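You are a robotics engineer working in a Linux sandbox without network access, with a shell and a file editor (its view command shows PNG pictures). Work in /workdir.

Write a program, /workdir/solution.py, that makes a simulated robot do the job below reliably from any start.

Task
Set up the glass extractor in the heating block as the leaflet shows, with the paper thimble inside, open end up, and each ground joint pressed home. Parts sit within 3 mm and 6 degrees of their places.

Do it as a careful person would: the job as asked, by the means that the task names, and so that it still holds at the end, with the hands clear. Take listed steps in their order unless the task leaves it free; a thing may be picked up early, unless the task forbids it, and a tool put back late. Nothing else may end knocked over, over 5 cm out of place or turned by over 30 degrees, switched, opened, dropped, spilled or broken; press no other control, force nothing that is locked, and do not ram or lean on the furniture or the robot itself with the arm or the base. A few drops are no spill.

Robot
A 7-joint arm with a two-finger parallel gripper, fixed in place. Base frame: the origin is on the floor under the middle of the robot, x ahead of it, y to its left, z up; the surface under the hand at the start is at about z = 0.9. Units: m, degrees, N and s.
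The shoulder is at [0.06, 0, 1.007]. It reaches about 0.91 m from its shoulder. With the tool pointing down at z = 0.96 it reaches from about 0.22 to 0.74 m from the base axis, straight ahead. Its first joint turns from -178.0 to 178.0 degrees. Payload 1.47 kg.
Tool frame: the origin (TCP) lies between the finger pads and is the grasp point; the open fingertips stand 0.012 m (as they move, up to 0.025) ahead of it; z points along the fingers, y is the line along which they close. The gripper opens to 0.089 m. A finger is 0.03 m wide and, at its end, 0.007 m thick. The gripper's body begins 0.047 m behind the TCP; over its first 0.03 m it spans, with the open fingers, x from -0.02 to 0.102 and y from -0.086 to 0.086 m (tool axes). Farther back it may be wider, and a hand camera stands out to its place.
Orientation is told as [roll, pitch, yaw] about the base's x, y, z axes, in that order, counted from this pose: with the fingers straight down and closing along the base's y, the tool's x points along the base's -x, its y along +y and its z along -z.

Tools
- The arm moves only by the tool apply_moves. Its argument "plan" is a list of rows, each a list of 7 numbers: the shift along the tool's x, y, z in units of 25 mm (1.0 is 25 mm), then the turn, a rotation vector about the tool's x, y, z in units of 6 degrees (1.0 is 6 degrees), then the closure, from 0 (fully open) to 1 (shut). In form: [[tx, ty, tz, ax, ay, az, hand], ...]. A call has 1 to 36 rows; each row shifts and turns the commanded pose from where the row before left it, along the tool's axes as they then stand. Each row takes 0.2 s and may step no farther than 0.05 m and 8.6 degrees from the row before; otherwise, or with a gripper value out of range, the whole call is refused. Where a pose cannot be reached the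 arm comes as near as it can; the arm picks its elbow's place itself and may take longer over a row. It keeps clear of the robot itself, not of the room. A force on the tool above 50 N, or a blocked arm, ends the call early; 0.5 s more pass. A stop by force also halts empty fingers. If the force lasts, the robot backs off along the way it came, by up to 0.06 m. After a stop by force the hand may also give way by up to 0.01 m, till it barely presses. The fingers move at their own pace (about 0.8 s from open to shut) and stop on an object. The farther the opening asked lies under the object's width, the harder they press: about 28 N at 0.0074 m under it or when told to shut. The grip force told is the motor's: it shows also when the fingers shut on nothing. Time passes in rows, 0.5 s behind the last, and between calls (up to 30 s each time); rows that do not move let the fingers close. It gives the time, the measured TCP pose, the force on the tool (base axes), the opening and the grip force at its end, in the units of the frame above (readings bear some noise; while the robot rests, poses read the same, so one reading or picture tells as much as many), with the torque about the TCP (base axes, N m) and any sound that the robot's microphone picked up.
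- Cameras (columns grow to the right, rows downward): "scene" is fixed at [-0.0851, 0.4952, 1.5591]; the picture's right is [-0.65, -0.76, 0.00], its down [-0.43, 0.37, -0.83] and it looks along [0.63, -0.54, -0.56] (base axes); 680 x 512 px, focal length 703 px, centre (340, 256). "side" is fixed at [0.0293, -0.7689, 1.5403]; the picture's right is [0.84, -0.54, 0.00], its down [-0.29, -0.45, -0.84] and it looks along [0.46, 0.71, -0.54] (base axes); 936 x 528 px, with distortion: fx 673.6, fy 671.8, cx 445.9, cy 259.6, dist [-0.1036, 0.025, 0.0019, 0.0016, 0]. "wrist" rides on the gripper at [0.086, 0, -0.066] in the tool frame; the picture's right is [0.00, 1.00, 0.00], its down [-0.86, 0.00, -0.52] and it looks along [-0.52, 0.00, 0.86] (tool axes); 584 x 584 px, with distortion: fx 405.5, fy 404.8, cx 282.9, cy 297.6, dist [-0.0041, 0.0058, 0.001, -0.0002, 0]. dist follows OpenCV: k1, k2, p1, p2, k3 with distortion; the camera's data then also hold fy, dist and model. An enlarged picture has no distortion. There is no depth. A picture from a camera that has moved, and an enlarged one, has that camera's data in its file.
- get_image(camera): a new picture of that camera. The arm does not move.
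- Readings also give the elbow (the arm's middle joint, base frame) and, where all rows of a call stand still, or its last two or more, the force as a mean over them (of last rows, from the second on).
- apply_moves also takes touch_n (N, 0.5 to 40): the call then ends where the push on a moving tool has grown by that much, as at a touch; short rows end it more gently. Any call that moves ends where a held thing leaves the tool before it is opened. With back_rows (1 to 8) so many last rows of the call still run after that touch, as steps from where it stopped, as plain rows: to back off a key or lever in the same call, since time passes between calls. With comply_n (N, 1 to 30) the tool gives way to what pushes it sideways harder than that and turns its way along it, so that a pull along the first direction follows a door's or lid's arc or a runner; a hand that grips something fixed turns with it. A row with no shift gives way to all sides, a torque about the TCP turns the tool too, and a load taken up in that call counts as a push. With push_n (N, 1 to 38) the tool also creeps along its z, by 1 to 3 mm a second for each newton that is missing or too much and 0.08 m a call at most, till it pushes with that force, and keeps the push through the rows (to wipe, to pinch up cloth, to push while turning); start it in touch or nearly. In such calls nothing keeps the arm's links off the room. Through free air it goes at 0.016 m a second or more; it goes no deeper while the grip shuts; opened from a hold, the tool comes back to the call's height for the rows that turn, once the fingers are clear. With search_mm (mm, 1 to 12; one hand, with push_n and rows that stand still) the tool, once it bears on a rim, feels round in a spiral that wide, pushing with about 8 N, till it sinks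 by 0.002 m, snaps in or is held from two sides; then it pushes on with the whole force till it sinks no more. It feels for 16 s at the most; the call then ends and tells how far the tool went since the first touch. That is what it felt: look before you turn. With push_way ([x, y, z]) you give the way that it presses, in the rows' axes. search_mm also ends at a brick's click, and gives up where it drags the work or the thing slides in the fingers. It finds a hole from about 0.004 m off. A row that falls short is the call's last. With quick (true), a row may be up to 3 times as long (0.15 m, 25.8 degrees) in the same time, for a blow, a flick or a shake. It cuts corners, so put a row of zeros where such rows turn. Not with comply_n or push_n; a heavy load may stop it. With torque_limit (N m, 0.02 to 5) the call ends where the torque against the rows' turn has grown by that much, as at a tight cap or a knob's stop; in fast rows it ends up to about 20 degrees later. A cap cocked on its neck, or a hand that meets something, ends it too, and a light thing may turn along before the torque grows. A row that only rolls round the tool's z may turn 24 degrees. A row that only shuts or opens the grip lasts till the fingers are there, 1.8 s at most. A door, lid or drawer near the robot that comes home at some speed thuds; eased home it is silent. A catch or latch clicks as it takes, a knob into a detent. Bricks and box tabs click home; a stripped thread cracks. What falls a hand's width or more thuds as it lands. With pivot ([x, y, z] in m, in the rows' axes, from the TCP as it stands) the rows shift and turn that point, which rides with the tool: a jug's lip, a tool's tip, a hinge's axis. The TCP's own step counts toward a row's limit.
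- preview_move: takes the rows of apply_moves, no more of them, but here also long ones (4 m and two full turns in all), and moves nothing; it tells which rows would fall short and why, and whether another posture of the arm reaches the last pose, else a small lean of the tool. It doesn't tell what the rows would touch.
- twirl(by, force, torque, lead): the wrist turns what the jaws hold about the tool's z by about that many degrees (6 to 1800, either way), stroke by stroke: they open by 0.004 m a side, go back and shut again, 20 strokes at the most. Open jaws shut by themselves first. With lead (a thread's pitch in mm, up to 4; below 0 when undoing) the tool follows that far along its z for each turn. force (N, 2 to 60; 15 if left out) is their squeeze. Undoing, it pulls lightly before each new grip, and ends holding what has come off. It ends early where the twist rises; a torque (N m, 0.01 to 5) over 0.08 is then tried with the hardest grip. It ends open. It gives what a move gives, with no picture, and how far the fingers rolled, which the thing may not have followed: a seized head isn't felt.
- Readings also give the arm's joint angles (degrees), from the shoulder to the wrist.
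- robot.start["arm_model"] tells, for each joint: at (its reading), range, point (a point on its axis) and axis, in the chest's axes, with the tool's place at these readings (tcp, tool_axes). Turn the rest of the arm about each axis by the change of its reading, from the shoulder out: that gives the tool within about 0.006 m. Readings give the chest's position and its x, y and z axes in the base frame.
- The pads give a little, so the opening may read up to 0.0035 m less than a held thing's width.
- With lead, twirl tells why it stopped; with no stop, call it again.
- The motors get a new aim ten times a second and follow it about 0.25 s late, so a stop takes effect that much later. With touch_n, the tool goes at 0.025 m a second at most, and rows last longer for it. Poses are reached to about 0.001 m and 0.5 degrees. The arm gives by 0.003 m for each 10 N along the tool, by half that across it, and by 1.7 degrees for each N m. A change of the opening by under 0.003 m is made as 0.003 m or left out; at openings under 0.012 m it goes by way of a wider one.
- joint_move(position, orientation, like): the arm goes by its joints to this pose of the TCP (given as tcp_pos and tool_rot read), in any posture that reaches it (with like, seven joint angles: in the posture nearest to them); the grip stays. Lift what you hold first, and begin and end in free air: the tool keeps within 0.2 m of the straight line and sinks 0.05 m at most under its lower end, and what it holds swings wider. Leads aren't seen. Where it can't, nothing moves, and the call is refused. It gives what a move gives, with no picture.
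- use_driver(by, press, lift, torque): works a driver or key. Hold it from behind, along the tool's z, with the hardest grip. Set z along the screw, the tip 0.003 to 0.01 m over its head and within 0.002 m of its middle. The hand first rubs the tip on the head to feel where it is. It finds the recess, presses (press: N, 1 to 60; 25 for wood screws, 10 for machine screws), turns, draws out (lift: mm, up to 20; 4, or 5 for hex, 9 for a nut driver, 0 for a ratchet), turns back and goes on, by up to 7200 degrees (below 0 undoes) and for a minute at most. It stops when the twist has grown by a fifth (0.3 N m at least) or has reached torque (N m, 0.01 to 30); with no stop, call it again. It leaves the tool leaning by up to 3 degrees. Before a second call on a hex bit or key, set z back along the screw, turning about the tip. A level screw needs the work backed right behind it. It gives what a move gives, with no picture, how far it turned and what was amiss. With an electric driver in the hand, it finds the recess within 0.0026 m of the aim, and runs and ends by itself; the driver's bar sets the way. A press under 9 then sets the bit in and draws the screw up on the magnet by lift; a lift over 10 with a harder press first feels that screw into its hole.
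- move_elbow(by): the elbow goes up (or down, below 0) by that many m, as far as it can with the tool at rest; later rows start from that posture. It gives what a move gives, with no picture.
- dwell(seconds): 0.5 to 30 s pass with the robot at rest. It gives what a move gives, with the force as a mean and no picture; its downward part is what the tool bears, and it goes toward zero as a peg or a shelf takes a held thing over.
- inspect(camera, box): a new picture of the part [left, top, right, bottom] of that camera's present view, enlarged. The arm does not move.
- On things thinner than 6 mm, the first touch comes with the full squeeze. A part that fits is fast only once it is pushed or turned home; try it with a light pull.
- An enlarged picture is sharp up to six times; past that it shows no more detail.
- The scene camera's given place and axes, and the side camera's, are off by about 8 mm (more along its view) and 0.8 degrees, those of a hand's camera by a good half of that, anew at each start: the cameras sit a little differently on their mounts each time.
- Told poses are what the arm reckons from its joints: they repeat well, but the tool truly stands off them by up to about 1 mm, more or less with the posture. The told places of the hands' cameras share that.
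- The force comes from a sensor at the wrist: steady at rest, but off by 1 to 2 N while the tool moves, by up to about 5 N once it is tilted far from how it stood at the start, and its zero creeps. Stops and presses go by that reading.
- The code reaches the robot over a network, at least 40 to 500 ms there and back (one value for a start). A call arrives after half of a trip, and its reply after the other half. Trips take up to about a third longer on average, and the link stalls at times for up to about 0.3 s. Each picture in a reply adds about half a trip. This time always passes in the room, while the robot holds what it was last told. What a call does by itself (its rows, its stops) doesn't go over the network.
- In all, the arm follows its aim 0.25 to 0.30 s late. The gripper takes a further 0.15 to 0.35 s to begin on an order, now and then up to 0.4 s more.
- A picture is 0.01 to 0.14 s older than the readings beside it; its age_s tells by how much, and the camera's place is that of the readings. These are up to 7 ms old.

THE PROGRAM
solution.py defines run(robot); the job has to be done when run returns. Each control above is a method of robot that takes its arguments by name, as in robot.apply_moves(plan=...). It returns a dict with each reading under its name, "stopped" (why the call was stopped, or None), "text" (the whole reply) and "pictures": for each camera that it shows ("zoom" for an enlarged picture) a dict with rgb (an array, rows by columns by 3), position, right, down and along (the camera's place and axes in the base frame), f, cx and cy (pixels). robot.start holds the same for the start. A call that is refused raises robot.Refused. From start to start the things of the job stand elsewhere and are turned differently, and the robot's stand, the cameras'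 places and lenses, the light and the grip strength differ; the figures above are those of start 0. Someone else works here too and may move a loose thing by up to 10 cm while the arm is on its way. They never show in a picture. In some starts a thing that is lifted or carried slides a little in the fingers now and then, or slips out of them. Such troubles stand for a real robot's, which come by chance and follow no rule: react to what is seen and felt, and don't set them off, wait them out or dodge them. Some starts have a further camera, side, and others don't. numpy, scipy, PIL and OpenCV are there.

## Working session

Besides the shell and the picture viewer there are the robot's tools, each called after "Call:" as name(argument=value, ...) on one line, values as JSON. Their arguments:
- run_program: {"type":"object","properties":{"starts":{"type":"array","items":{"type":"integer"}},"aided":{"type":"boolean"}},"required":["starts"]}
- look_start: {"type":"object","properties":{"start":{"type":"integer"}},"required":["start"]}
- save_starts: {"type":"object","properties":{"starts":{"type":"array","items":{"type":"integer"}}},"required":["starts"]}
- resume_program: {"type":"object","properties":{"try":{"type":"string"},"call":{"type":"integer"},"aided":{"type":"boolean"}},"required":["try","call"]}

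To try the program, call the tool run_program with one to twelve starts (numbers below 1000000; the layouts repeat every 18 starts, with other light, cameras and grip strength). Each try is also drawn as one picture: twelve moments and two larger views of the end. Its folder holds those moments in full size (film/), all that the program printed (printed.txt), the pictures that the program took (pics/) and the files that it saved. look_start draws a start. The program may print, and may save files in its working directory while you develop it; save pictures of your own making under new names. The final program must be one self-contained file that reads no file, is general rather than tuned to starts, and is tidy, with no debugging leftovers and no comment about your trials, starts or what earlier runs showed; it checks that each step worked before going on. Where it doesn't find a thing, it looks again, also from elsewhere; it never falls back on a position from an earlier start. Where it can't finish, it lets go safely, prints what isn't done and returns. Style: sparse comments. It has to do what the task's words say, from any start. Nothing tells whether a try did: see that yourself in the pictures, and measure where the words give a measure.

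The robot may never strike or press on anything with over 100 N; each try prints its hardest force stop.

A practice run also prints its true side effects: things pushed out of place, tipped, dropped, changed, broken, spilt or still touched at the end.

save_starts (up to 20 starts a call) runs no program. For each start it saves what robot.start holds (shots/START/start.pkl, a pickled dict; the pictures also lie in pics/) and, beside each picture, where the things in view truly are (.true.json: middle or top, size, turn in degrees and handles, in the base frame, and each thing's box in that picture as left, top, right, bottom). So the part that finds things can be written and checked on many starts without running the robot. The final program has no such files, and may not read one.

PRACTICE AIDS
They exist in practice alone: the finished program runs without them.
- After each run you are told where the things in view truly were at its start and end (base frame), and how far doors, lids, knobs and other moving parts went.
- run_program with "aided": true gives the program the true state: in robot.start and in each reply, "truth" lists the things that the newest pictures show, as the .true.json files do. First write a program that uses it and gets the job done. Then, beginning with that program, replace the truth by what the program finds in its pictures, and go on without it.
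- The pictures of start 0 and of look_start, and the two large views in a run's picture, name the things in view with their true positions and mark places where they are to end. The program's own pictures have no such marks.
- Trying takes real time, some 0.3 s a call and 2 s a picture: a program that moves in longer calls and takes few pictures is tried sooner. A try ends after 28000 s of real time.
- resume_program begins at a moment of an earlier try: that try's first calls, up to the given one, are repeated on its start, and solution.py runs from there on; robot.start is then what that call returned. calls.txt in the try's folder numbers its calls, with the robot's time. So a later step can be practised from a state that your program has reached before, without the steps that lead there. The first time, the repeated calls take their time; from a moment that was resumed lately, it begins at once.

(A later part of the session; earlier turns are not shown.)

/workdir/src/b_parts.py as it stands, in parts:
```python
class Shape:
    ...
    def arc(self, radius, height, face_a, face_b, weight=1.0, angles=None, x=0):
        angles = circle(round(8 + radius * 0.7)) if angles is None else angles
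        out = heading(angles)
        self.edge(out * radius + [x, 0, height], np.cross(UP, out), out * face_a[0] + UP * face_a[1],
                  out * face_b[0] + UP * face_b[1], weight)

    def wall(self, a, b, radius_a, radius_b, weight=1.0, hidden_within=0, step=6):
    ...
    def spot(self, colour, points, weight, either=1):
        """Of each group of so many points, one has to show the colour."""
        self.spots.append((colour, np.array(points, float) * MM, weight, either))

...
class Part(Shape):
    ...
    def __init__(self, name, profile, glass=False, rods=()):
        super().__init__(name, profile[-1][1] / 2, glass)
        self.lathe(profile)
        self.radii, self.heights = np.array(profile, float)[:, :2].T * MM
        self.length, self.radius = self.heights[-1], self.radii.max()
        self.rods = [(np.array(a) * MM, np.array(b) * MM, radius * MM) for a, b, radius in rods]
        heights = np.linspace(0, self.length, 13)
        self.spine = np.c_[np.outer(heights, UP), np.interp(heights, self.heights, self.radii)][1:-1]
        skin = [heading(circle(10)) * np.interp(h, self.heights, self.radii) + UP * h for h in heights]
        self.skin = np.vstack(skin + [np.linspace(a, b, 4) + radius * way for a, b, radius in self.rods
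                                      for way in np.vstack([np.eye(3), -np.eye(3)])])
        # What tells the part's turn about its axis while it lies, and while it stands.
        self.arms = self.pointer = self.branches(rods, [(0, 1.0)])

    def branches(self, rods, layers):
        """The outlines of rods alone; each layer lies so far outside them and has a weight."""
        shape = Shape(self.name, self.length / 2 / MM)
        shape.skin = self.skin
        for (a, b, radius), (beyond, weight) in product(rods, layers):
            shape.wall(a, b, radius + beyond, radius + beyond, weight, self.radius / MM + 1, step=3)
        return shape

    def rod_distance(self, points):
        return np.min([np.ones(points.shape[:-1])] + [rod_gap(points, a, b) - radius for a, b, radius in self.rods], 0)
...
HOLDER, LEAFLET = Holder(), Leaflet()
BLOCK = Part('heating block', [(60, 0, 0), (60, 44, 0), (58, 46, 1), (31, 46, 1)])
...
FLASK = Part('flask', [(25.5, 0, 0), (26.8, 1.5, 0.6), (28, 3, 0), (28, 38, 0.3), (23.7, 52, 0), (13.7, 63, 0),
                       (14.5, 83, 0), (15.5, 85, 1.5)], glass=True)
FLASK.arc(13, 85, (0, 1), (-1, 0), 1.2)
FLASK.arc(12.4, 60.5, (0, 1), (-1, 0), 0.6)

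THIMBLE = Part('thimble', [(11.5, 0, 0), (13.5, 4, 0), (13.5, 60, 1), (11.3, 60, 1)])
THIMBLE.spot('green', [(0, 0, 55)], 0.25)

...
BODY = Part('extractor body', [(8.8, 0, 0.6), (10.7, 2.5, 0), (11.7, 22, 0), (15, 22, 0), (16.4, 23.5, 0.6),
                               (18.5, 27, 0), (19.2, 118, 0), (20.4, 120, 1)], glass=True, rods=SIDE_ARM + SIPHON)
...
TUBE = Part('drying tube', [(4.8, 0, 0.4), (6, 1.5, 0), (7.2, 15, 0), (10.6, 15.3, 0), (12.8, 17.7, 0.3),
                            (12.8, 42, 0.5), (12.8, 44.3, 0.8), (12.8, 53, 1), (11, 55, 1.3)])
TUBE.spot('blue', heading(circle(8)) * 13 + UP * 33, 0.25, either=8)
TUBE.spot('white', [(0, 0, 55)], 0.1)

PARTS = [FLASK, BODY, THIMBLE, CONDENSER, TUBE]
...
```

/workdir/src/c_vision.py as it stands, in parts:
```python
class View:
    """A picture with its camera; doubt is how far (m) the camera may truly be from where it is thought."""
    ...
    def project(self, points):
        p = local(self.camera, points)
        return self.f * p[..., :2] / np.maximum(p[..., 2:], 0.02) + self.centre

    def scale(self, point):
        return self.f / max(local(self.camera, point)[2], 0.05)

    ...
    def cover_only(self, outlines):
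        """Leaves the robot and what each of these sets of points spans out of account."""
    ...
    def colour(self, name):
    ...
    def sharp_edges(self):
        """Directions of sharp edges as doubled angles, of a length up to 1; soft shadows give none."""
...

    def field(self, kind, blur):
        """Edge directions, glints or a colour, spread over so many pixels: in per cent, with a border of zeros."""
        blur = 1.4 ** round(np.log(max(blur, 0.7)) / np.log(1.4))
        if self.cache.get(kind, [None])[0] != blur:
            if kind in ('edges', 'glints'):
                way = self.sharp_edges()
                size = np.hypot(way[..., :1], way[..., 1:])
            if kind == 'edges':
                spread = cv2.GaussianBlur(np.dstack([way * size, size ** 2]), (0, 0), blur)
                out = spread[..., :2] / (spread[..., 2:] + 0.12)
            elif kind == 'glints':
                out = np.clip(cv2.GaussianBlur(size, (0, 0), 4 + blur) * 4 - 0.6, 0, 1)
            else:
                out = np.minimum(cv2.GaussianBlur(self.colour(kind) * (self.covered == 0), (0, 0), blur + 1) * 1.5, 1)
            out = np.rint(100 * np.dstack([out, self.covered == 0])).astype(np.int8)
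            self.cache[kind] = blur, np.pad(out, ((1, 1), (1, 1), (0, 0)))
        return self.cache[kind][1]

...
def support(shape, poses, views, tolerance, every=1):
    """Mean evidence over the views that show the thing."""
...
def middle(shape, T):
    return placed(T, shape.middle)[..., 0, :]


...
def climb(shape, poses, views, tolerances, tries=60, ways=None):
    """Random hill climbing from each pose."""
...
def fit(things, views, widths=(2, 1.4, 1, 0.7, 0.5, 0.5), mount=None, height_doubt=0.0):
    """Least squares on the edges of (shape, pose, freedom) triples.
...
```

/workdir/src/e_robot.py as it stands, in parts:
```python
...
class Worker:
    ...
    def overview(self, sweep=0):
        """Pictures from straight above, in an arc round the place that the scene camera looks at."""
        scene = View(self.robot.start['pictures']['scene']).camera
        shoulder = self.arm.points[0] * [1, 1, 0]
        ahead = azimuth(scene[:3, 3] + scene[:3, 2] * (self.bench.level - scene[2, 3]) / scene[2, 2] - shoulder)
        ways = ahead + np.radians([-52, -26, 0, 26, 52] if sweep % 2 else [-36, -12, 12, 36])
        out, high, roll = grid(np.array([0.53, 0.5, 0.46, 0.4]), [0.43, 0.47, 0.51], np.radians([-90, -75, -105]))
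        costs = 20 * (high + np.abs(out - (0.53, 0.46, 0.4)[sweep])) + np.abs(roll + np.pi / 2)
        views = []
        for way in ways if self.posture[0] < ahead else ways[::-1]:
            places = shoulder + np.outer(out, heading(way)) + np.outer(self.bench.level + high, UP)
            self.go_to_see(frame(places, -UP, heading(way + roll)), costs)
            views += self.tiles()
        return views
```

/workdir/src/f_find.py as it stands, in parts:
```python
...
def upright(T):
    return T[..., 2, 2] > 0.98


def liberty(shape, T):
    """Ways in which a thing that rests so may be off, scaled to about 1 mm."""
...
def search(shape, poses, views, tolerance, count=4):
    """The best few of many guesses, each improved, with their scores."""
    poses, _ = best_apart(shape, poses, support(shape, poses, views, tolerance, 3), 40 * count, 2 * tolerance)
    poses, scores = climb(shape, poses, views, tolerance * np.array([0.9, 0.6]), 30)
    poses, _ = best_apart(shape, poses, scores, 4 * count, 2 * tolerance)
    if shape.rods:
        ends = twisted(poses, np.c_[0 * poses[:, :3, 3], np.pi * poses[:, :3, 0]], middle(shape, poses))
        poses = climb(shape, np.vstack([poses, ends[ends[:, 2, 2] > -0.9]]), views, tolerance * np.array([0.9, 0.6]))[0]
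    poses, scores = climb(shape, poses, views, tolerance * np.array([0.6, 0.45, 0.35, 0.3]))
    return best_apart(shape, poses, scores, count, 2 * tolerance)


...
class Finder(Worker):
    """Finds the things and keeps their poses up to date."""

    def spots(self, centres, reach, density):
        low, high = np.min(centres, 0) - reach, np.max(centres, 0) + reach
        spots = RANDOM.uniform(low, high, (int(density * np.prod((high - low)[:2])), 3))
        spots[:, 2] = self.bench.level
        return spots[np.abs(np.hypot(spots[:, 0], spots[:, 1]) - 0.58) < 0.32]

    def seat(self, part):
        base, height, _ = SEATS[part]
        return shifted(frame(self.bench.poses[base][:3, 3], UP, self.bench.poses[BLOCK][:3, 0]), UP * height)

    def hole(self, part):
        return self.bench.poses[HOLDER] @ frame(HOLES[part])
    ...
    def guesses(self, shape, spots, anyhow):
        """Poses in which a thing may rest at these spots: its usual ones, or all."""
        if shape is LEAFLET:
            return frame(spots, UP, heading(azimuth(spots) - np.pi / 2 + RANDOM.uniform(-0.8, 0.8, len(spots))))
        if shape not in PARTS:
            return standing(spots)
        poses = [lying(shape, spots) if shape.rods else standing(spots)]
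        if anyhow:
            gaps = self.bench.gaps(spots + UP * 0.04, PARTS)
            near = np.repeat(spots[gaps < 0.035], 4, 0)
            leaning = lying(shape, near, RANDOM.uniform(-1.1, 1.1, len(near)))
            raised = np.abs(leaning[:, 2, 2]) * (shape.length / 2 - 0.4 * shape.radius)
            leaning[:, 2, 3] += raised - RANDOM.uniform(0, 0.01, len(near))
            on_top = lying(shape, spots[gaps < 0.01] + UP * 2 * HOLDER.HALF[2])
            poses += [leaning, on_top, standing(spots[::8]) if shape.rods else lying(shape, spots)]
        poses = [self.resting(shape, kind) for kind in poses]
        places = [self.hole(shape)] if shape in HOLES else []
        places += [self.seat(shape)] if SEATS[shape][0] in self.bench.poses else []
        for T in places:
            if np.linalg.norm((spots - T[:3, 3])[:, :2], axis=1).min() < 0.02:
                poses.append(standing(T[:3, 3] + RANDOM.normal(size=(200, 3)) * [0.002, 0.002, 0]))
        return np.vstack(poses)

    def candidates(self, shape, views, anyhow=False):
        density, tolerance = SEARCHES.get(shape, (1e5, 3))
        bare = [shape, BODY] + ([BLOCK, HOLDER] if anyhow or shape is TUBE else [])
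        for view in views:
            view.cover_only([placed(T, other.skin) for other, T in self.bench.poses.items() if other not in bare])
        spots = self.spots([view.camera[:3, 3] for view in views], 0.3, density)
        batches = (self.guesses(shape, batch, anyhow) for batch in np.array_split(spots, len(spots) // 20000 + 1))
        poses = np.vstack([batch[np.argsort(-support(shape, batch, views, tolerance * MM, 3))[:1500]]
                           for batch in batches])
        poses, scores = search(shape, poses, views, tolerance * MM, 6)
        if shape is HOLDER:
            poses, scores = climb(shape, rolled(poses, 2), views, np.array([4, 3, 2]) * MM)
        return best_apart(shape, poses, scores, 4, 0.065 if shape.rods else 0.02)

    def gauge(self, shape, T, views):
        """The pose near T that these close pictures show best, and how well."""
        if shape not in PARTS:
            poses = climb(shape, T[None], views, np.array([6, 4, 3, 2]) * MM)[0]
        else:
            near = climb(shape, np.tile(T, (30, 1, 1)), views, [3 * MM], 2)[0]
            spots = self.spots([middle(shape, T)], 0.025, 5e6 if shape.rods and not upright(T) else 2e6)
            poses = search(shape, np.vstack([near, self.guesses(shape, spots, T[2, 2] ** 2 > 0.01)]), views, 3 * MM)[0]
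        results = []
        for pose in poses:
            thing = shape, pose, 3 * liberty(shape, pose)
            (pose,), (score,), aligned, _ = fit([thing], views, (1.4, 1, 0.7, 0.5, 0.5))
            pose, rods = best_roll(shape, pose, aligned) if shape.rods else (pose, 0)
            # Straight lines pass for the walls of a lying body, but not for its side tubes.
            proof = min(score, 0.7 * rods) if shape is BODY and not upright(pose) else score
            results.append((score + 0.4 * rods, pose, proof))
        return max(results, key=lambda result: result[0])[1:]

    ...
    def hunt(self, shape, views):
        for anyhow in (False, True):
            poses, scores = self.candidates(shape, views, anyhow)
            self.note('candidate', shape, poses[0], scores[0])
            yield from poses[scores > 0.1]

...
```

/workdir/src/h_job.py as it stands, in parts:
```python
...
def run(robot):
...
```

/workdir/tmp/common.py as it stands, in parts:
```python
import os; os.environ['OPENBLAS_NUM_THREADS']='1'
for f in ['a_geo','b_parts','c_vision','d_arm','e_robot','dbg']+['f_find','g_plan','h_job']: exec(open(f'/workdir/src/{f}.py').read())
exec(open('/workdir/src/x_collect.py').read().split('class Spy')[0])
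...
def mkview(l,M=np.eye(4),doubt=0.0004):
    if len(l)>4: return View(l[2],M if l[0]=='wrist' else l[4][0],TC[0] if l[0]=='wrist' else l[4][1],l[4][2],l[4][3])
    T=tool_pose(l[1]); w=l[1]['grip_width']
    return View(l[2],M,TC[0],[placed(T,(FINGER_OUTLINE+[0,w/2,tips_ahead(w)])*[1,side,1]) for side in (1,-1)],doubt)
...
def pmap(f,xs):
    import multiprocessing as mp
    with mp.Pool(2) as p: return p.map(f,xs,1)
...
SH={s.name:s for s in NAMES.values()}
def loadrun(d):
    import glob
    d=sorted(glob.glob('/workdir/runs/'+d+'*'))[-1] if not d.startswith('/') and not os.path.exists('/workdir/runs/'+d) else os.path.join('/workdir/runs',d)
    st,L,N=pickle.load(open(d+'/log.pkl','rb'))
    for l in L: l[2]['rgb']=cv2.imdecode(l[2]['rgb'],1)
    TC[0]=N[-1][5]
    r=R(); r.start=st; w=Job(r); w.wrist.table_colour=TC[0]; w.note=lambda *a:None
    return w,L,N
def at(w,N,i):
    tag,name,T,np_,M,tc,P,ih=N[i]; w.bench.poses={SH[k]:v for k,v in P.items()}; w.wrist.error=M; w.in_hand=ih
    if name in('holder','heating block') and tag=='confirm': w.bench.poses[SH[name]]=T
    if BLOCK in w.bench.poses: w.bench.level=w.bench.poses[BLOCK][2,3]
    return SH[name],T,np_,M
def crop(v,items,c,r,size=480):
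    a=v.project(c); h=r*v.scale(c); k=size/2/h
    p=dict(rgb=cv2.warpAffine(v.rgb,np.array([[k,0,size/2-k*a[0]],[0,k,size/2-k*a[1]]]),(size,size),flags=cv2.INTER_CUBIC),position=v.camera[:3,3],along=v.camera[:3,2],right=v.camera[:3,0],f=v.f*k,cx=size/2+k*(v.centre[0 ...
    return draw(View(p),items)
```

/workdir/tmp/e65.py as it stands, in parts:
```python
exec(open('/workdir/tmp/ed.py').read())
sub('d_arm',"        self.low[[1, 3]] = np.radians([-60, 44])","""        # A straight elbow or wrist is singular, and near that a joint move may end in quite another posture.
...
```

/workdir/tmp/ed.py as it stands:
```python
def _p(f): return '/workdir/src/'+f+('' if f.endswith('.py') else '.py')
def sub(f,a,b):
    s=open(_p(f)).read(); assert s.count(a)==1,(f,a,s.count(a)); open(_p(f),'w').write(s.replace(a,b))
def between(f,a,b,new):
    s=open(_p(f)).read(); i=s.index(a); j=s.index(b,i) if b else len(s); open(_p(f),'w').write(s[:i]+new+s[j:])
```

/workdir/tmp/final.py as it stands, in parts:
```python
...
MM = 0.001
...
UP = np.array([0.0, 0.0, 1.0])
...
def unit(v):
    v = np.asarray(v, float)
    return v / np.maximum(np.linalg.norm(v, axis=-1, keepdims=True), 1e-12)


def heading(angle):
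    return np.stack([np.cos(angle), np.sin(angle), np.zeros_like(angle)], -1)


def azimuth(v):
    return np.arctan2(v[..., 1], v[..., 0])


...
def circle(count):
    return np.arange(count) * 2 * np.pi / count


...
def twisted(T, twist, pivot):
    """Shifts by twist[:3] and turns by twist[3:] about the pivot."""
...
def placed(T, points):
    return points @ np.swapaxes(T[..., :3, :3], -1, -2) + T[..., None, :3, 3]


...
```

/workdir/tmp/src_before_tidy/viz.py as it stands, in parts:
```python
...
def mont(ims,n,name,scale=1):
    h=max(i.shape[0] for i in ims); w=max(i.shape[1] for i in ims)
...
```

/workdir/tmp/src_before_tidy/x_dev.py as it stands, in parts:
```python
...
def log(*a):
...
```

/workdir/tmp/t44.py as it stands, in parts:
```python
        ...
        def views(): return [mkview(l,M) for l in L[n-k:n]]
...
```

View /workdir/tmp/a.png

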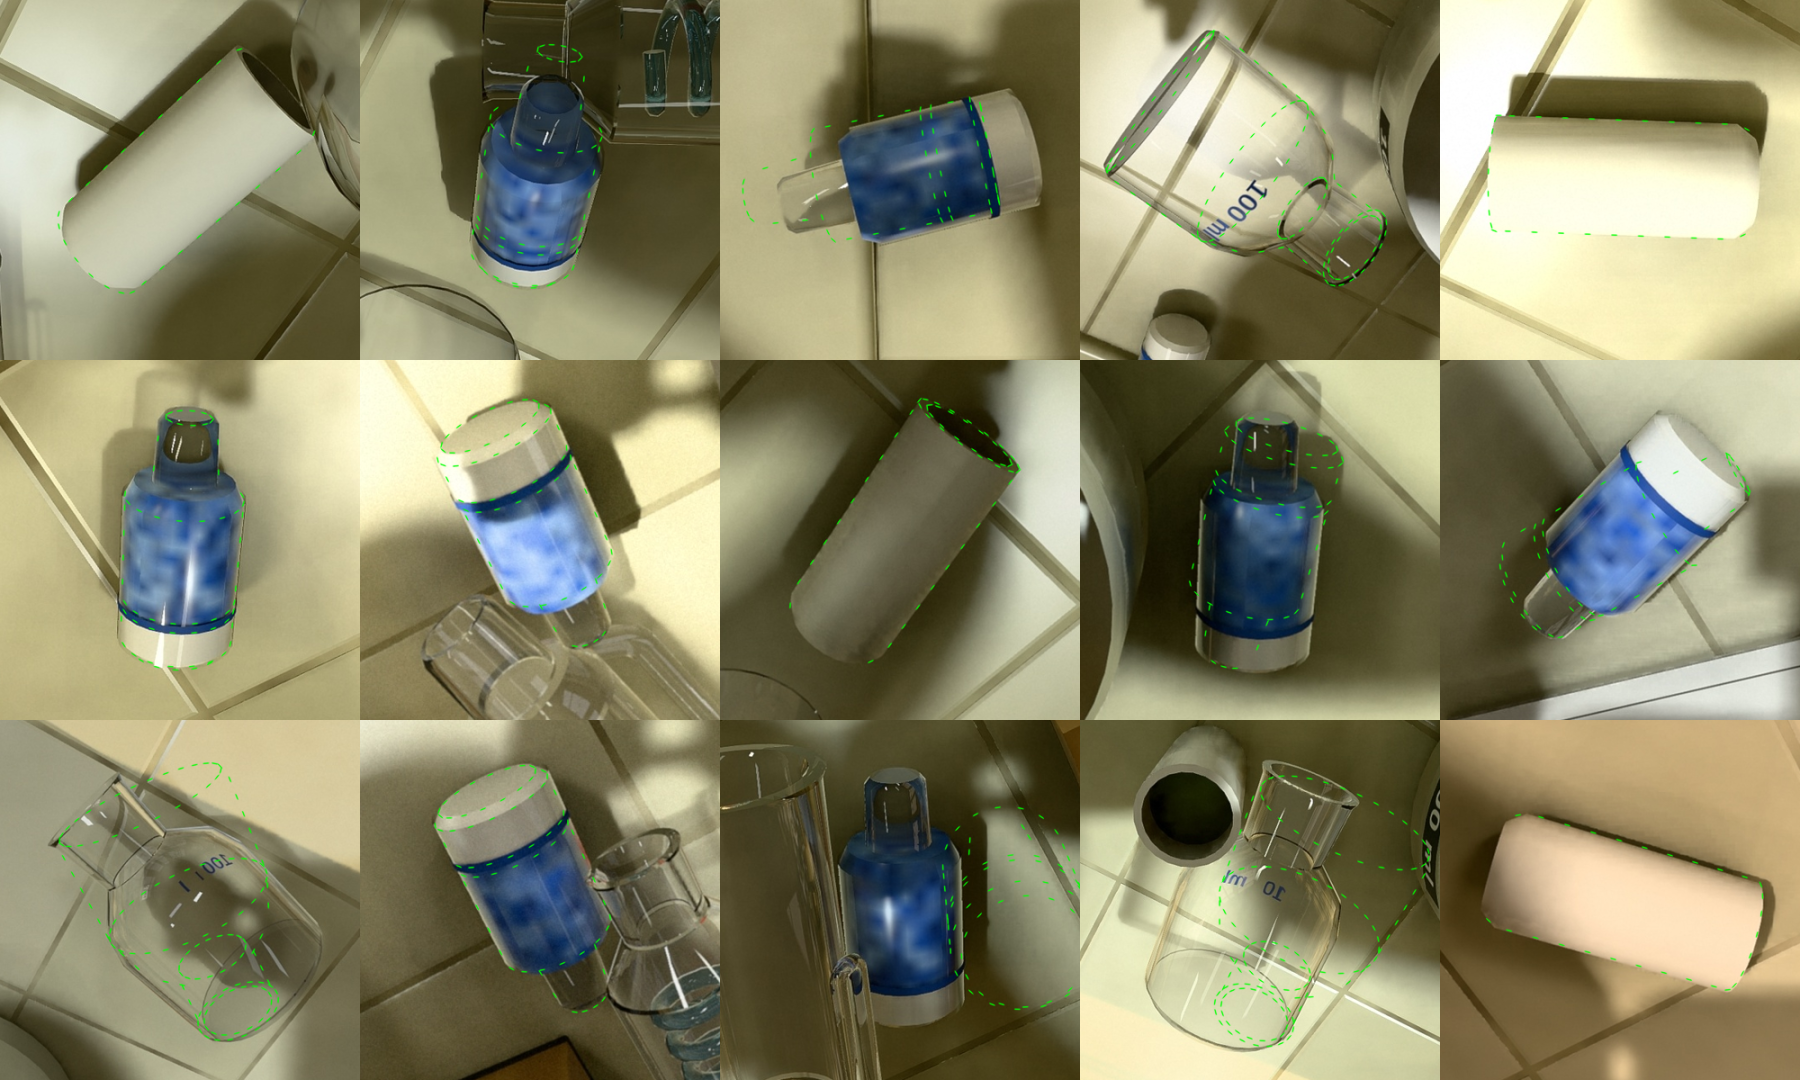

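```bash
cd /workdir; cp -r src tmp/src_ctx6; cat > tmp/e1.py <<'EOF'
exec(open('/workdir/tmp/ed.py').read())
sub('c_vision','''    def field(self, kind, blur):''','''    def forget(self, earlier, level):
        """Drops the edges that earlier pictures show at the same places on the table."""
        square = self.aim_at(level) + 0.03 * heading(circle(4))
        self.sharp_edges()
        for view in earlier:
            warp = cv2.getPerspectiveTransform(*(np.float32(each.project(square)) for each in (view, self)))
            old = cv2.dilate(np.uint8(np.abs(view.sharp_edges()).max(2) > 0.4), np.ones((5, 5)))
            self.cache['sharp'][cv2.warpPerspective(old, warp, self.size.tolist()) > 0] = 0

    def field(self, kind, blur):''')
sub('c_vision','''    def scale(self, point):''','''    def aim_at(self, level):
        return self.camera[:3, 3] + self.camera[:3, 2] * (level - self.camera[2, 3]) / self.camera[2, 2]

    def scale(self, point):''')
sub('e_robot','''        scene = View(self.robot.start['pictures']['scene']).camera
        shoulder = self.arm.points[0] * [1, 1, 0]
        ahead = azimuth(scene[:3, 3] + scene[:3, 2] * (self.bench.level - scene[2, 3]) / scene[2, 2] - shoulder)
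''','''        shoulder = self.arm.points[0] * [1, 1, 0]
        ahead = azimuth(View(self.robot.start['pictures']['scene']).aim_at(self.bench.level) - shoulder)
''')
sub('f_find','''    if shape.rods:
        ends =''','''    if shape in PARTS:
        ends =''')
sub('f_find','''            poses = search(shape, np.vstack([near, self.guesses(shape, spots, T[2, 2] ** 2 > 0.01)]), views, 3 * MM)[0]
''','''            guesses = self.guesses(shape, spots, not shape.rods or abs(T[2, 2]) > 0.1)
            poses = search(shape, np.vstack([near, guesses]), views, 3 * MM)[0]
''')
sub('f_find','''    """Finds the things and keeps their poses up to date."""
''','''    """Finds the things and keeps their poses up to date."""

    def __init__(self, robot):
        super().__init__(robot)
        self.backdrop = []
''')
sub('f_find','''if other not in bare])
''','''if other not in bare])
            view.forget(self.backdrop if shape in PARTS else [], self.bench.level)
''')
EOF
python3 tmp/e1.py
cat > tmp/t70.py <<'EOF'
# search for dropped parts, replayed with the backdrop
exec(open('tmp/common.py').read())
import glob
WANT=[SH[k] for k in SH if k.split()[-1] in sys.argv[1].split(',')]
def one(run):
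    w,L,N=loadrun(os.path.dirname(run)); out=[]; ims=[]
    i0=[i for i,x in enumerate(N) if x[0]=='align'][0]; _,_,_,M=at(w,N,i0)
    B=[mkview(l,M) for l in L[:16]]
    for v in B: v.cover_only([placed(w.bench.poses[p],p.skin) for p in PARTS])
    w.backdrop=B
    if '028' in run:
        sweeps=[(80,96),(104,124),(137,153)]; closes={THIMBLE:(60,159,161)}; at(w,N,40); false=[42,43,44,45,47,48,49,51,52,53,54,56,57,58,61,62,63]
    else:
        sweeps=[(N[i-1][3],x[3]) for i,x in enumerate(N) if x[0]=='sweep']; closes={SH[x[1]]:(i,N[i-1][3],x[3]) for i,x in enumerate(N) if x[0]=='close'}; false=[]
    def fg(V):
        for v in V: v.forget(B,w.bench.level)
        return V
    for s,(i,a,b) in closes.items():
        if s not in WANT: continue
        _,T,n,M=at(w,N,i); 
        if upright(T) and len(sys.argv)<3: continue
        if '029' in run: at(w,N,max(v[0] for v in closes.values()))
        w.bench.poses.pop(s,None); c=middle(s,T); txt=''
        for k,(p,q) in enumerate(sweeps):
            V=[mkview(l,M) for l in L[p:q]]; P,S=w.candidates(s,V,not upright(T)); d=np.linalg.norm(middle(s,P)-c,axis=1)
            txt+=' | '+' '.join(('*%.2f*' if e<0.015 else '%.2f')%x for x,e in zip(S,d))
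        for V in ([mkview(l,M) for l in L[a:a+2]],[mkview(l,M) for l in L[a+2:b]]):
            if not V: continue
            F,sc=w.gauge(s,T,fg(V)); Fl=twisted(F,np.r_[0,0,0,np.pi*unit(np.cross(F[:3,2],UP+1e-9))],middle(s,F))
            Fl=climb(s,np.tile(Fl,(5,1,1)),V,np.array([3,2,1.4,1])*MM); Fl=Fl[0][Fl[1].argmax()]
            fs=fit([(s,Fl,3*liberty(s,Fl))],V,(1.4,1,0.7,0.5,0.5)).scores[0]
            txt+=' || e%.1f %.2f flip %.2f'%(1000*np.linalg.norm(middle(s,F)-c),sc,fs)
            if len(V)>1 and len(ims)<9: ims.append(crop(V[0],[(s,F)],c,s.span+0.01,400))
        if false:
            fs=[]
            for j in false:
                _,T,n,M=at(w,N,j); w.bench.poses.pop(s,None); fs.append(w.gauge(s,T,fg([mkview(l,M) for l in L[N[j-1][3]:n]]))[1])
            txt+=' false '+str(np.sort(fs)[::-1][:6])
        out.append('%-12s %-8s'%(run.split('/')[3],s.name[-7:])+txt)
    return out,ims
A=pmap(one,sorted(glob.glob('/workdir/runs/029*/log.pkl'))+['/workdir/runs/028_start36/log.pkl'])
print('\n'.join(sorted(sum([a[0] for a in A],[]),key=lambda l:l[13:20]))); mont(sum([a[1] for a in A],[])[::int(os.environ.get('EVERY',1))],6,'tmp/a.png',0.75)
EOF
time python3 tmp/t70.py thimble,tube,flask
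```

```text
029_start12  flask    | 0.27 0.24 0.21 0.20 | 0.34 0.28 0.27 0.26 || e1.6 0.24 flip 0.01 || e1.1 0.17 flip -0.06
029_start31  flask    | 0.10 0.05 0.00 0.00 | 0.35 0.29 0.29 0.29 || e0.4 0.19 flip -0.03 || e1.2 0.17 flip -0.05
029_start7   flask    | 0.33 0.19 0.18 0.11 | 0.32 0.29 0.28 0.27 || e0.5 0.30 flip -0.02 || e1.1 0.33 flip -0.03
029_start11  ng tube  | 0.48 0.45 *0.43* 0.41 | *0.57* 0.47 0.46 || e11.7 0.32 flip 0.22 || e13.5 0.25 flip 0.23
029_start12  ng tube  | *0.36* 0.31 | *0.41* 0.36 0.32 || e3.8 0.31 flip 0.17 || e2.0 0.37 flip 0.31
029_start19  ng tube  | *0.37* *0.26* | *0.47* 0.39 0.38 || e0.8 0.44 flip 0.20 || e1.3 0.45 flip 0.24
029_start2   ng tube  | *0.39* 0.28 0.27 0.27 | *0.48* 0.32 0.31 0.31 || e1.8 0.38 flip 0.27 || e2.1 0.40 flip 0.21
029_start21  ng tube  | *0.36* 0.29 *0.29* | *0.48* *0.36* || e0.5 0.37 flip 0.23 || e0.6 0.40 flip 0.19
029_start31  ng tube  | *0.45* *0.34* | *0.53* 0.42 0.40 0.39 || e1.5 0.42 flip 0.17 || e0.5 0.50 flip 0.26
029_start4   ng tube  | *0.58* *0.56* 0.53 0.52 | *0.46* 0.46 0.37 *0.36* || e0.3 0.45 flip 0.25 || e0.8 0.39 flip 0.24
029_start7   ng tube  | 0.40 *0.40* 0.35 *0.35* | *0.40* 0.37 0.35 || e16.6 0.33 flip 0.15 || e3.8 0.32 flip 0.11
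029_start11  thimble  | 0.33 0.32 *0.21* | 0.38 0.35 0.34 0.33 || e1.4 0.23 flip 0.07 || e2.6 0.08 flip 0.07
029_start19  thimble  | 0.31 0.26 *0.19* 0.17 | 0.34 0.34 0.33 0.33 || e2.0 0.11 flip 0.11 || e1.4 0.29 flip 0.18
029_start21  thimble  | *0.29* *0.26* 0.14 0.11 | 0.38 0.33 0.33 0.31 || e1.3 0.26 flip 0.16 || e1.2 0.15 flip 0.11
028_start36  thimble  | *0.23* 0.22 0.14 *0.13* | 0.37 0.34 0.33 0.33 | 0.32 0.32 0.31 0.27 || e1.4 0.19 flip 0.12 false [0.27 0.22 0.08 0.08 0.06 0.06]
real	4m15.303s
user	7m38.242s
sys	0m6.899s
```

```bash
cd /workdir; cat src/dbg.py; cat > tmp/t71.py <<'EOF'
exec(open('tmp/common.py').read())
def one(a):
    run,s=a
    w,L,N=loadrun(run); ims=[]
    i0=[i for i,x in enumerate(N) if x[0]=='align'][0]; _,_,_,M=at(w,N,i0)
    B=[mkview(l,M) for l in L[:16]]
    for v in B: v.cover_only([placed(w.bench.poses[p],p.skin) for p in PARTS])
    w.backdrop=B
    sweeps=[(N[i-1][3],x[3]) for i,x in enumerate(N) if x[0]=='sweep']; closes={SH[x[1]]:(i,N[i-1][3],x[3]) for i,x in enumerate(N) if x[0]=='close'}
    _,T,n,M=at(w,N,closes[s][0]); at(w,N,max(v[0] for v in closes.values())); w.bench.poses.pop(s,None)
    for k,(p,q) in enumerate(sweeps):
        V=[mkview(l,M) for l in L[p:q]]; P,S=w.candidates(s,V,True)
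        for F in list(P[:2])+[T]*(k==0):
            c=middle(s,F); v=min(V,key=lambda v:np.linalg.norm(v.project(c)-v.size/2))
            ims.append(crop(v,[(s,F)],c,0.08,360))
            u=copy.copy(v); u.rgb=np.uint8(np.dstack([np.abs(v.sharp_edges()).max(2)*200]*3)); ims.append(crop(u,[(s,F)],c,0.08,360))
    return ims
A=pmap(one,[('029_start11',THIMBLE),('029_start19',THIMBLE),('029_start12',FLASK),('029_start31',FLASK)])
mont(sum(A,[]),10,'tmp/a.png',0.55)
EOF
python3 tmp/t71.py
```

```text
import sys,pickle,time
sys.path.insert(0,'/workdir/src')
from viz import *
def draw(view,items,col=(0,255,0)):
    im=view.rgb.copy()
    im[view.covered>0]=im[view.covered>0]//2+np.array([0,0,60],np.uint8)
    for shape,T in items+[(s.arms,T) for s,T in items if s.rods]:
        p,t,w=(a[0] for a in shape.outline(local(T,view.camera[None,:3,3])))
        p=placed(T,p); t=t@T[:3,:3].T
        a=view.project(p); d=unit(view.project(p+t*1e-4)-a)*3
        for i in np.where(w>0)[0]:
            if np.abs(a[i]).max()<3000: cv2.line(im,tuple(((a[i]-d[i])*16).astype(int)),tuple(((a[i]+d[i])*16).astype(int)),col,1,cv2.LINE_AA,4)
    return im
def tell(shape,T):
    z=T[:3,2]; tilt=np.degrees(np.arccos(np.clip(z[2],-1,1)))
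    return '%s mid %s tilt %.1f top-az %.1f x-az %.1f x-up %.1f y-up %.1f'%(shape.name,middle(shape,T).round(4),tilt,np.degrees(azimuth(z)),np.degrees(azimuth(T[:3,0])),np.degrees(np.arcsin(T[2,0])),np.degrees(np.arcsin(T[2,1])))multiprocessing.pool.RemoteTraceback: 
"""
Traceback (most recent call last):
  File "/workdir/tmp/t71.py", line 10, in one
    _,T,n,M=at(w,N,closes[s][0]); at(w,N,max(v[0] for v in closes.values())); w.bench.poses.pop(s,None)
                   ~~~~~~^^^
KeyError: <__main__.Part object at 0x7ff2ff3d7bd0>
"""

The above exception was the direct cause of the following exception:

Traceback (most recent call last):
  File "/workdir/tmp/t71.py", line 18, in <module>
    A=pmap(one,[('029_start11',THIMBLE),('029_start19',THIMBLE),('029_start12',FLASK),('029_start31',FLASK)])
  File "<string>", line 17, in pmap
KeyError: <__main__.Part object at 0x7ff2ff3d7bd0>
```

```bash
cd /workdir; sed -i "s/run,s=a$/run,s=a; s=SH[s]/; s/,THIMBLE)/,'thimble')/g; s/,FLASK)/,'flask')/g" tmp/t71.py; python3 tmp/t71.py && echo ok
```

```text
ok
```

View /workdir/tmp/a.png

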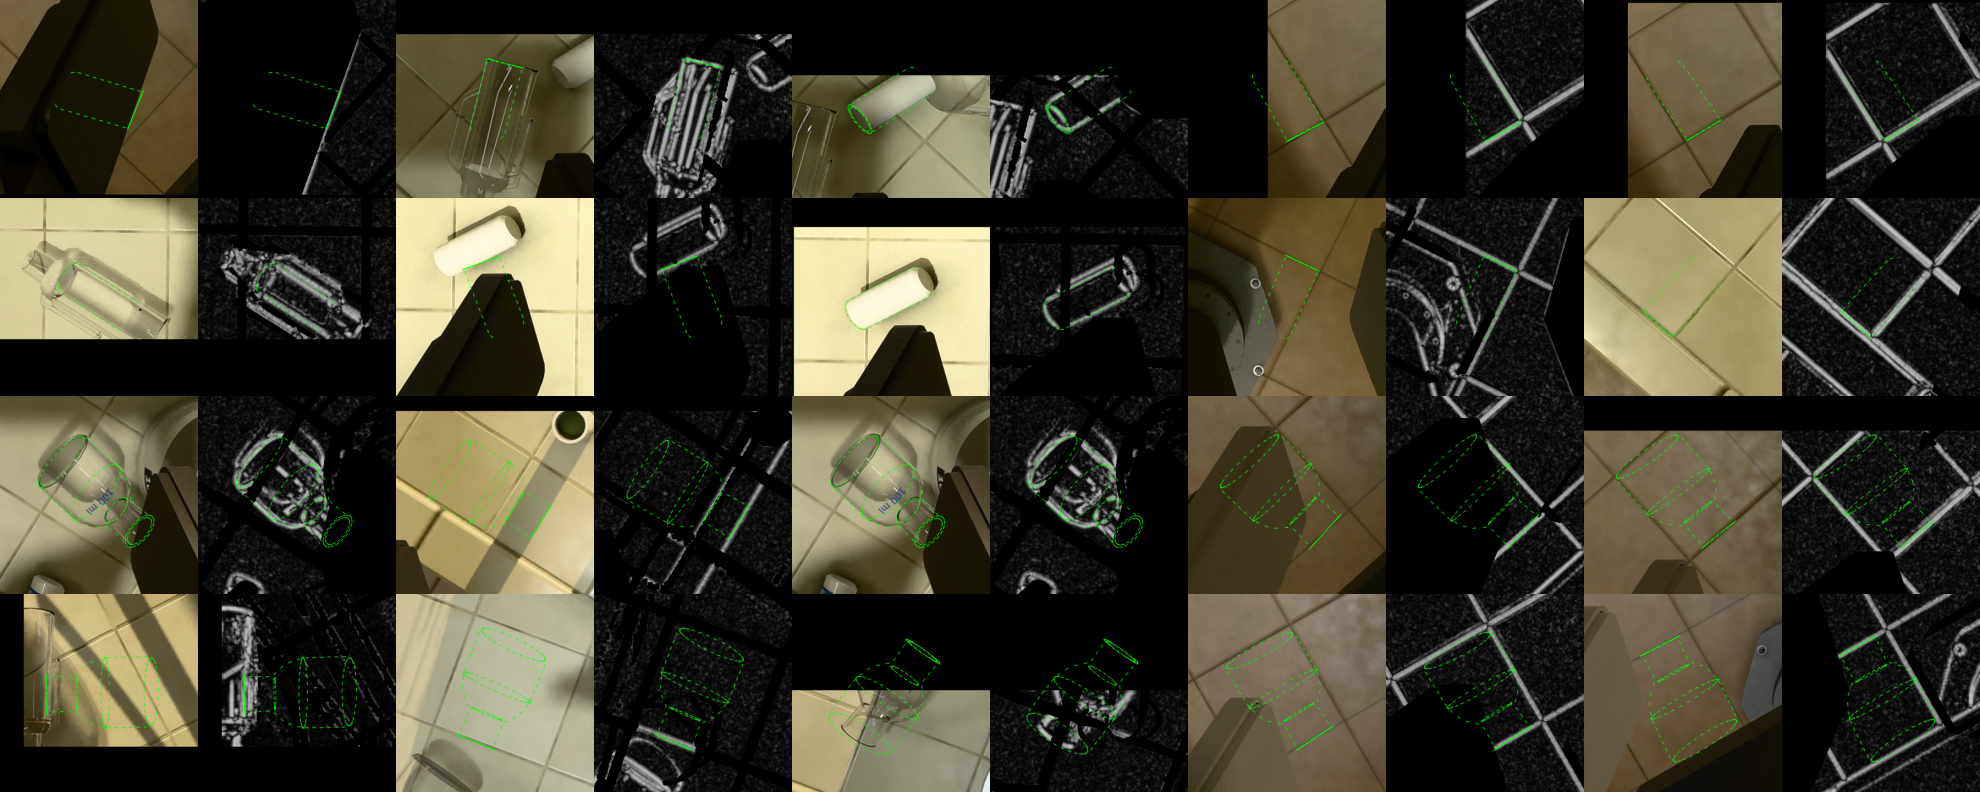

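```bash
cd /workdir; cat > tmp/e2.py <<'EOF'
exec(open('/workdir/tmp/ed.py').read())
sub('b_parts','''        self.arms = self.pointer = self.branches(rods, [(0, 1.0)])
''','''        self.arms = self.pointer = self.branches(rods, [(0, 1.0)])
        self.fallen = self

    def topple(self):
        """Sets how the part looks on its side: any line passes for a rim then, but only walls end where it does."""
        self.fallen = copy.copy(self)
        self.fallen.edges, self.fallen.spots = self.edges * np.r_[np.ones(12), 0.3], list(self.spots)
        for start in (-28, self.length / MM + 4):
            self.fallen.wall((0, 0, start), (0, 0, start + 24), self.radius / MM, self.radius / MM, -0.6)
        return self.fallen
''')
sub('b_parts','''FLASK.arc(12.4, 60.5, (0, 1), (-1, 0), 0.6)
''','''FLASK.arc(12.4, 60.5, (0, 1), (-1, 0), 0.6)
FLASK.topple()
''')
sub('b_parts','''THIMBLE.spot('green',''','''THIMBLE.topple().spot('glints', [(0, 0, s) for s in np.linspace(12, 42, 5)], -0.3)
THIMBLE.fallen.arc(11.5, 0, (0, -1), (0.9, -0.4), 0.5)
THIMBLE.spot('green',''')
sub('b_parts','''TUBE.spot('white', [(0, 0, 55)], 0.1)
''','''TUBE.topple().spot('blue', [(0, 0, s) for s in (22, 30, 38)], 0.2)
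TUBE.spot('white', [(0, 0, 55)], 0.1)
''')
sub('f_find','''    if shape in PARTS:
        ends =''','''    if isinstance(shape, Part):
        ends =''')
between('f_find','''        bare = [shape, BODY]''','''        if shape is HOLDER:''','''        bare = [shape] + [BLOCK, HOLDER] * (anyhow or shape is TUBE) + [BODY] * (not anyhow)
        for view in views:
            view.cover_only([placed(T, other.skin) for other, T in self.bench.poses.items() if other not in bare])
            view.forget(self.backdrop if shape in PARTS else [], self.bench.level)
        model = shape.fallen if anyhow else shape
        spots = self.spots([view.camera[:3, 3] for view in views], 0.3, density)
        batches = (self.guesses(shape, batch, anyhow) for batch in np.array_split(spots, len(spots) // 20000 + 1))
        poses = np.vstack([batch[np.argsort(-support(model, batch, views, tolerance * MM, 3))[:1500]]
                           for batch in batches])
        poses, scores = search(model, poses, views, tolerance * MM, 6)
''')
sub('f_find','''        if shape not in PARTS:
            poses = climb(shape, T[None], views, np.array([6, 4, 3, 2]) * MM)[0]
''','''        model = shape if upright(T) else shape.fallen
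        if shape not in PARTS:
            poses = climb(shape, T[None], views, np.array([6, 4, 3, 2]) * MM)[0]
''')
sub('f_find','''near = climb(shape, np.tile(T,''','''near = climb(model, np.tile(T,''')
sub('f_find','''poses = search(shape, np.vstack([near, guesses])''','''poses = search(model, np.vstack([near, guesses])''')
sub('f_find','''thing = shape, pose, 3 * liberty(shape, pose)''','''thing = model, pose, 3 * liberty(shape, pose)''')
sub('f_find','''        for anyhow in (False, True):''','''        for anyhow in (False, True)[:1 + (shape in PARTS)]:''')
EOF
python3 tmp/e2.py; sed -i 's/    def fg(V):/    def fg(V):\n        if not os.environ.get("FG"): return V/; s/Fl=climb(s,/Fl=climb(s.fallen,/; s/fs=fit(\[(s,Fl/fs=fit([(s.fallen,Fl/' tmp/t70.py; time python3 tmp/t70.py thimble,tube,flask
```

```text
029_start12  flask    | *0.41* 0.14 0.09 | *0.30* 0.24 0.20 0.17 || e1.5 0.48 flip 0.02 || e1.2 0.34 flip 0.06
029_start31  flask    | *0.18* 0.10 0.09 0.08 | *0.27* 0.24 0.21 0.20 || e0.9 0.45 flip 0.03 || e0.9 0.47 flip 0.07
029_start7   flask    | *0.38* 0.18 0.15 *0.15* | *0.37* 0.24 0.21 0.21 || e1.5 0.47 flip 0.03 || e1.5 0.45 flip 0.01
029_start11  ng tube  | *0.78* *0.63* | *0.78* *0.69* || e8.7 0.58 flip 0.44 || e11.2 0.45 flip 0.46
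029_start12  ng tube  | *0.62* *0.43* | *0.59* *0.42* 0.41 || e3.0 0.60 flip 0.38 || e2.1 0.69 flip 0.44
029_start19  ng tube  | *0.54* *0.34* | *0.66* 0.49 *0.47* || e0.5 0.69 flip 0.43 || e1.4 0.70 flip 0.40
029_start2   ng tube  | *0.65* *0.58* | *0.69* *0.67* || e1.9 0.60 flip 0.40 || e2.3 0.62 flip 0.40
029_start21  ng tube  | *0.58* *0.50* | *0.64* *0.54* || e0.5 0.68 flip 0.43 || e0.4 0.69 flip 0.40
029_start31  ng tube  | *0.59* *0.41* | *0.69* *0.47* || e0.4 0.66 flip 0.38 || e0.9 0.69 flip 0.41
029_start4   ng tube  | *0.80* *0.65* *0.63* *0.63* | *0.66* *0.58* *0.58* || e0.3 0.65 flip 0.39 || e0.8 0.63 flip 0.38
029_start7   ng tube  | *0.68* *0.66* 0.63 | *0.83* *0.65* 0.64 *0.64* || e1.2 0.60 flip 0.43 || e1.3 0.60 flip 0.46
029_start11  thimble  | *0.36* *0.35* 0.19 0.19 | *0.35* 0.33 0.32 *0.30* || e1.7 0.48 flip 0.38 || e2.3 0.28 flip 0.25
029_start19  thimble  | *0.39* *0.37* 0.18 0.17 | *0.40* *0.37* 0.33 0.28 || e1.5 0.41 flip 0.35 || e1.5 0.47 flip 0.46
029_start21  thimble  | *0.47* *0.46* 0.20 0.17 | *0.45* *0.42* 0.28 0.28 || e1.6 0.46 flip 0.41 || e1.3 0.44 flip 0.33
028_start36  thimble  | *0.41* *0.37* 0.16 0.16 | *0.41* *0.37* 0.27 0.25 | *0.47* *0.43* 0.38 0.33 || e0.9 0.44 flip 0.35 false [0.34 0.19 0.16 0.14 0.14 0.14]
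real	3m41.708s
user	7m0.985s
sys	0m3.841s
```

```bash
cd /workdir; cat > tmp/e3.py <<'EOF'
exec(open('/workdir/tmp/ed.py').read())
sub('b_parts','''(13.5, 60, 1), (11.3, 60, 1)])
''','''(13.5, 60, 1)])
THIMBLE.arc(11.3, 60, (0, 1), (0, 1))
''')
EOF
python3 tmp/e3.py; cat > tmp/t72.py <<'EOF'
exec(open('tmp/common.py').read())
import glob
def one(run):
    w,L,N=loadrun(os.path.dirname(run)); out=[]; ims=[]
    if '028' in run: closes={THIMBLE:(60,159,161)}
    else: closes={SH[x[1]]:(i,N[i-1][3],x[3]) for i,x in enumerate(N) if x[0]=='close'}
    for s,(i,a,b) in closes.items():
        _,T,n,M=at(w,N,i)
        if upright(T) or not(s is THIMBLE or s is TUBE and 'start11' in run): continue
        w.bench.poses.pop(s,None); V=[mkview(l,M) for l in L[a:b]]
        F,sc=w.gauge(s,T,V); m=s.fallen
        Fl=twisted(F,np.r_[0,0,0,np.pi*unit(np.cross(F[:3,2],UP+1e-9))],middle(s,F))
        Fl=climb(m,np.tile(Fl,(5,1,1)),V,np.array([3,2,1.4,1])*MM); Fl=Fl[0][Fl[1].argmax()]
        r=[fit([(m,P,3*liberty(s,P))],V,(1.4,1,0.7,0.5,0.5)) for P in (F,Fl)]
        out.append('%s %s %.2f flip %.2f'%(run.split('/')[3],s.name,r[0].scores[0],r[1].scores[0]))
        for k,v in enumerate(V):
            txt='   cos %.2f '%(unit(v.camera[:3,3]-middle(s,F))@F[:3,2])+' '.join('%.2f'%support(m,x.poses[0][None],[x.views[k]],0.5*MM)[0] for x in r)
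            for col in('dark','green'):
                f=v.colour(col); txt+=' '+col+' '+' '.join('%.1f'%cv2.getRectSubPix(f,(5,5),tuple(map(float,v.project(placed(x.poses[0],np.array([[0,0,0.06]]))[0])))).mean() for x in r)
            out.append(txt); ims.append(crop(v,[(m,F)],middle(s,F),s.span+0.015,400))
    return out,ims
A=pmap(one,sorted(glob.glob('/workdir/runs/029*/log.pkl'))+['/workdir/runs/028_start36/log.pkl'])
print('\n'.join(sum([a[0] for a in A],[]))); mont(sum([a[1] for a in A],[]),6,'tmp/a.png',0.75)
EOF
python3 tmp/t72.py
```

```text
029_start11 thimble 0.44 flip 0.34
   cos 0.30 0.53 0.38 dark 1.0 0.0 green 0.0 0.0
   cos -0.11 0.41 0.37 dark 0.0 0.0 green 0.0 0.0
   cos -0.46 0.43 0.34 dark 0.0 0.0 green 0.0 0.0
   cos 0.45 0.16 0.10 dark 0.0 0.0 green 0.0 0.0
029_start11 drying tube 0.54 flip 0.41
   cos -0.54 0.62 0.40 dark 0.0 0.0 green 0.0 0.0
   cos 0.29 0.54 0.44 dark 0.0 0.0 green 0.0 0.0
   cos -0.22 0.39 0.24 dark 0.0 0.0 green 0.0 0.0
   cos 0.48 0.34 0.36 dark 0.0 0.0 green 0.0 0.0
029_start19 thimble 0.50 flip 0.47
   cos 0.02 0.38 0.33 dark 0.0 0.0 green 0.0 0.0
   cos -0.21 0.44 0.39 dark 0.0 0.0 green 0.0 0.0
   cos 0.61 0.51 0.49 dark 0.0 0.0 green 0.0 0.0
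   cos -0.59 0.41 0.41 dark 0.0 0.0 green 0.0 0.0
029_start21 thimble 0.52 flip 0.42
   cos 0.34 0.46 0.39 dark 1.0 0.0 green 0.0 0.0
   cos -0.40 0.47 0.41 dark 0.0 0.0 green 0.0 0.0
   cos 0.41 0.41 0.26 dark 1.0 0.0 green 0.0 0.0
   cos -0.40 0.46 0.39 dark 0.0 0.0 green 0.0 0.0
028_start36 thimble 0.44 flip 0.35
   cos -0.13 0.42 0.36 dark 0.0 0.0 green 0.0 0.0
   cos 0.28 0.46 0.34 dark 0.0 0.0 green 0.0 0.0
```

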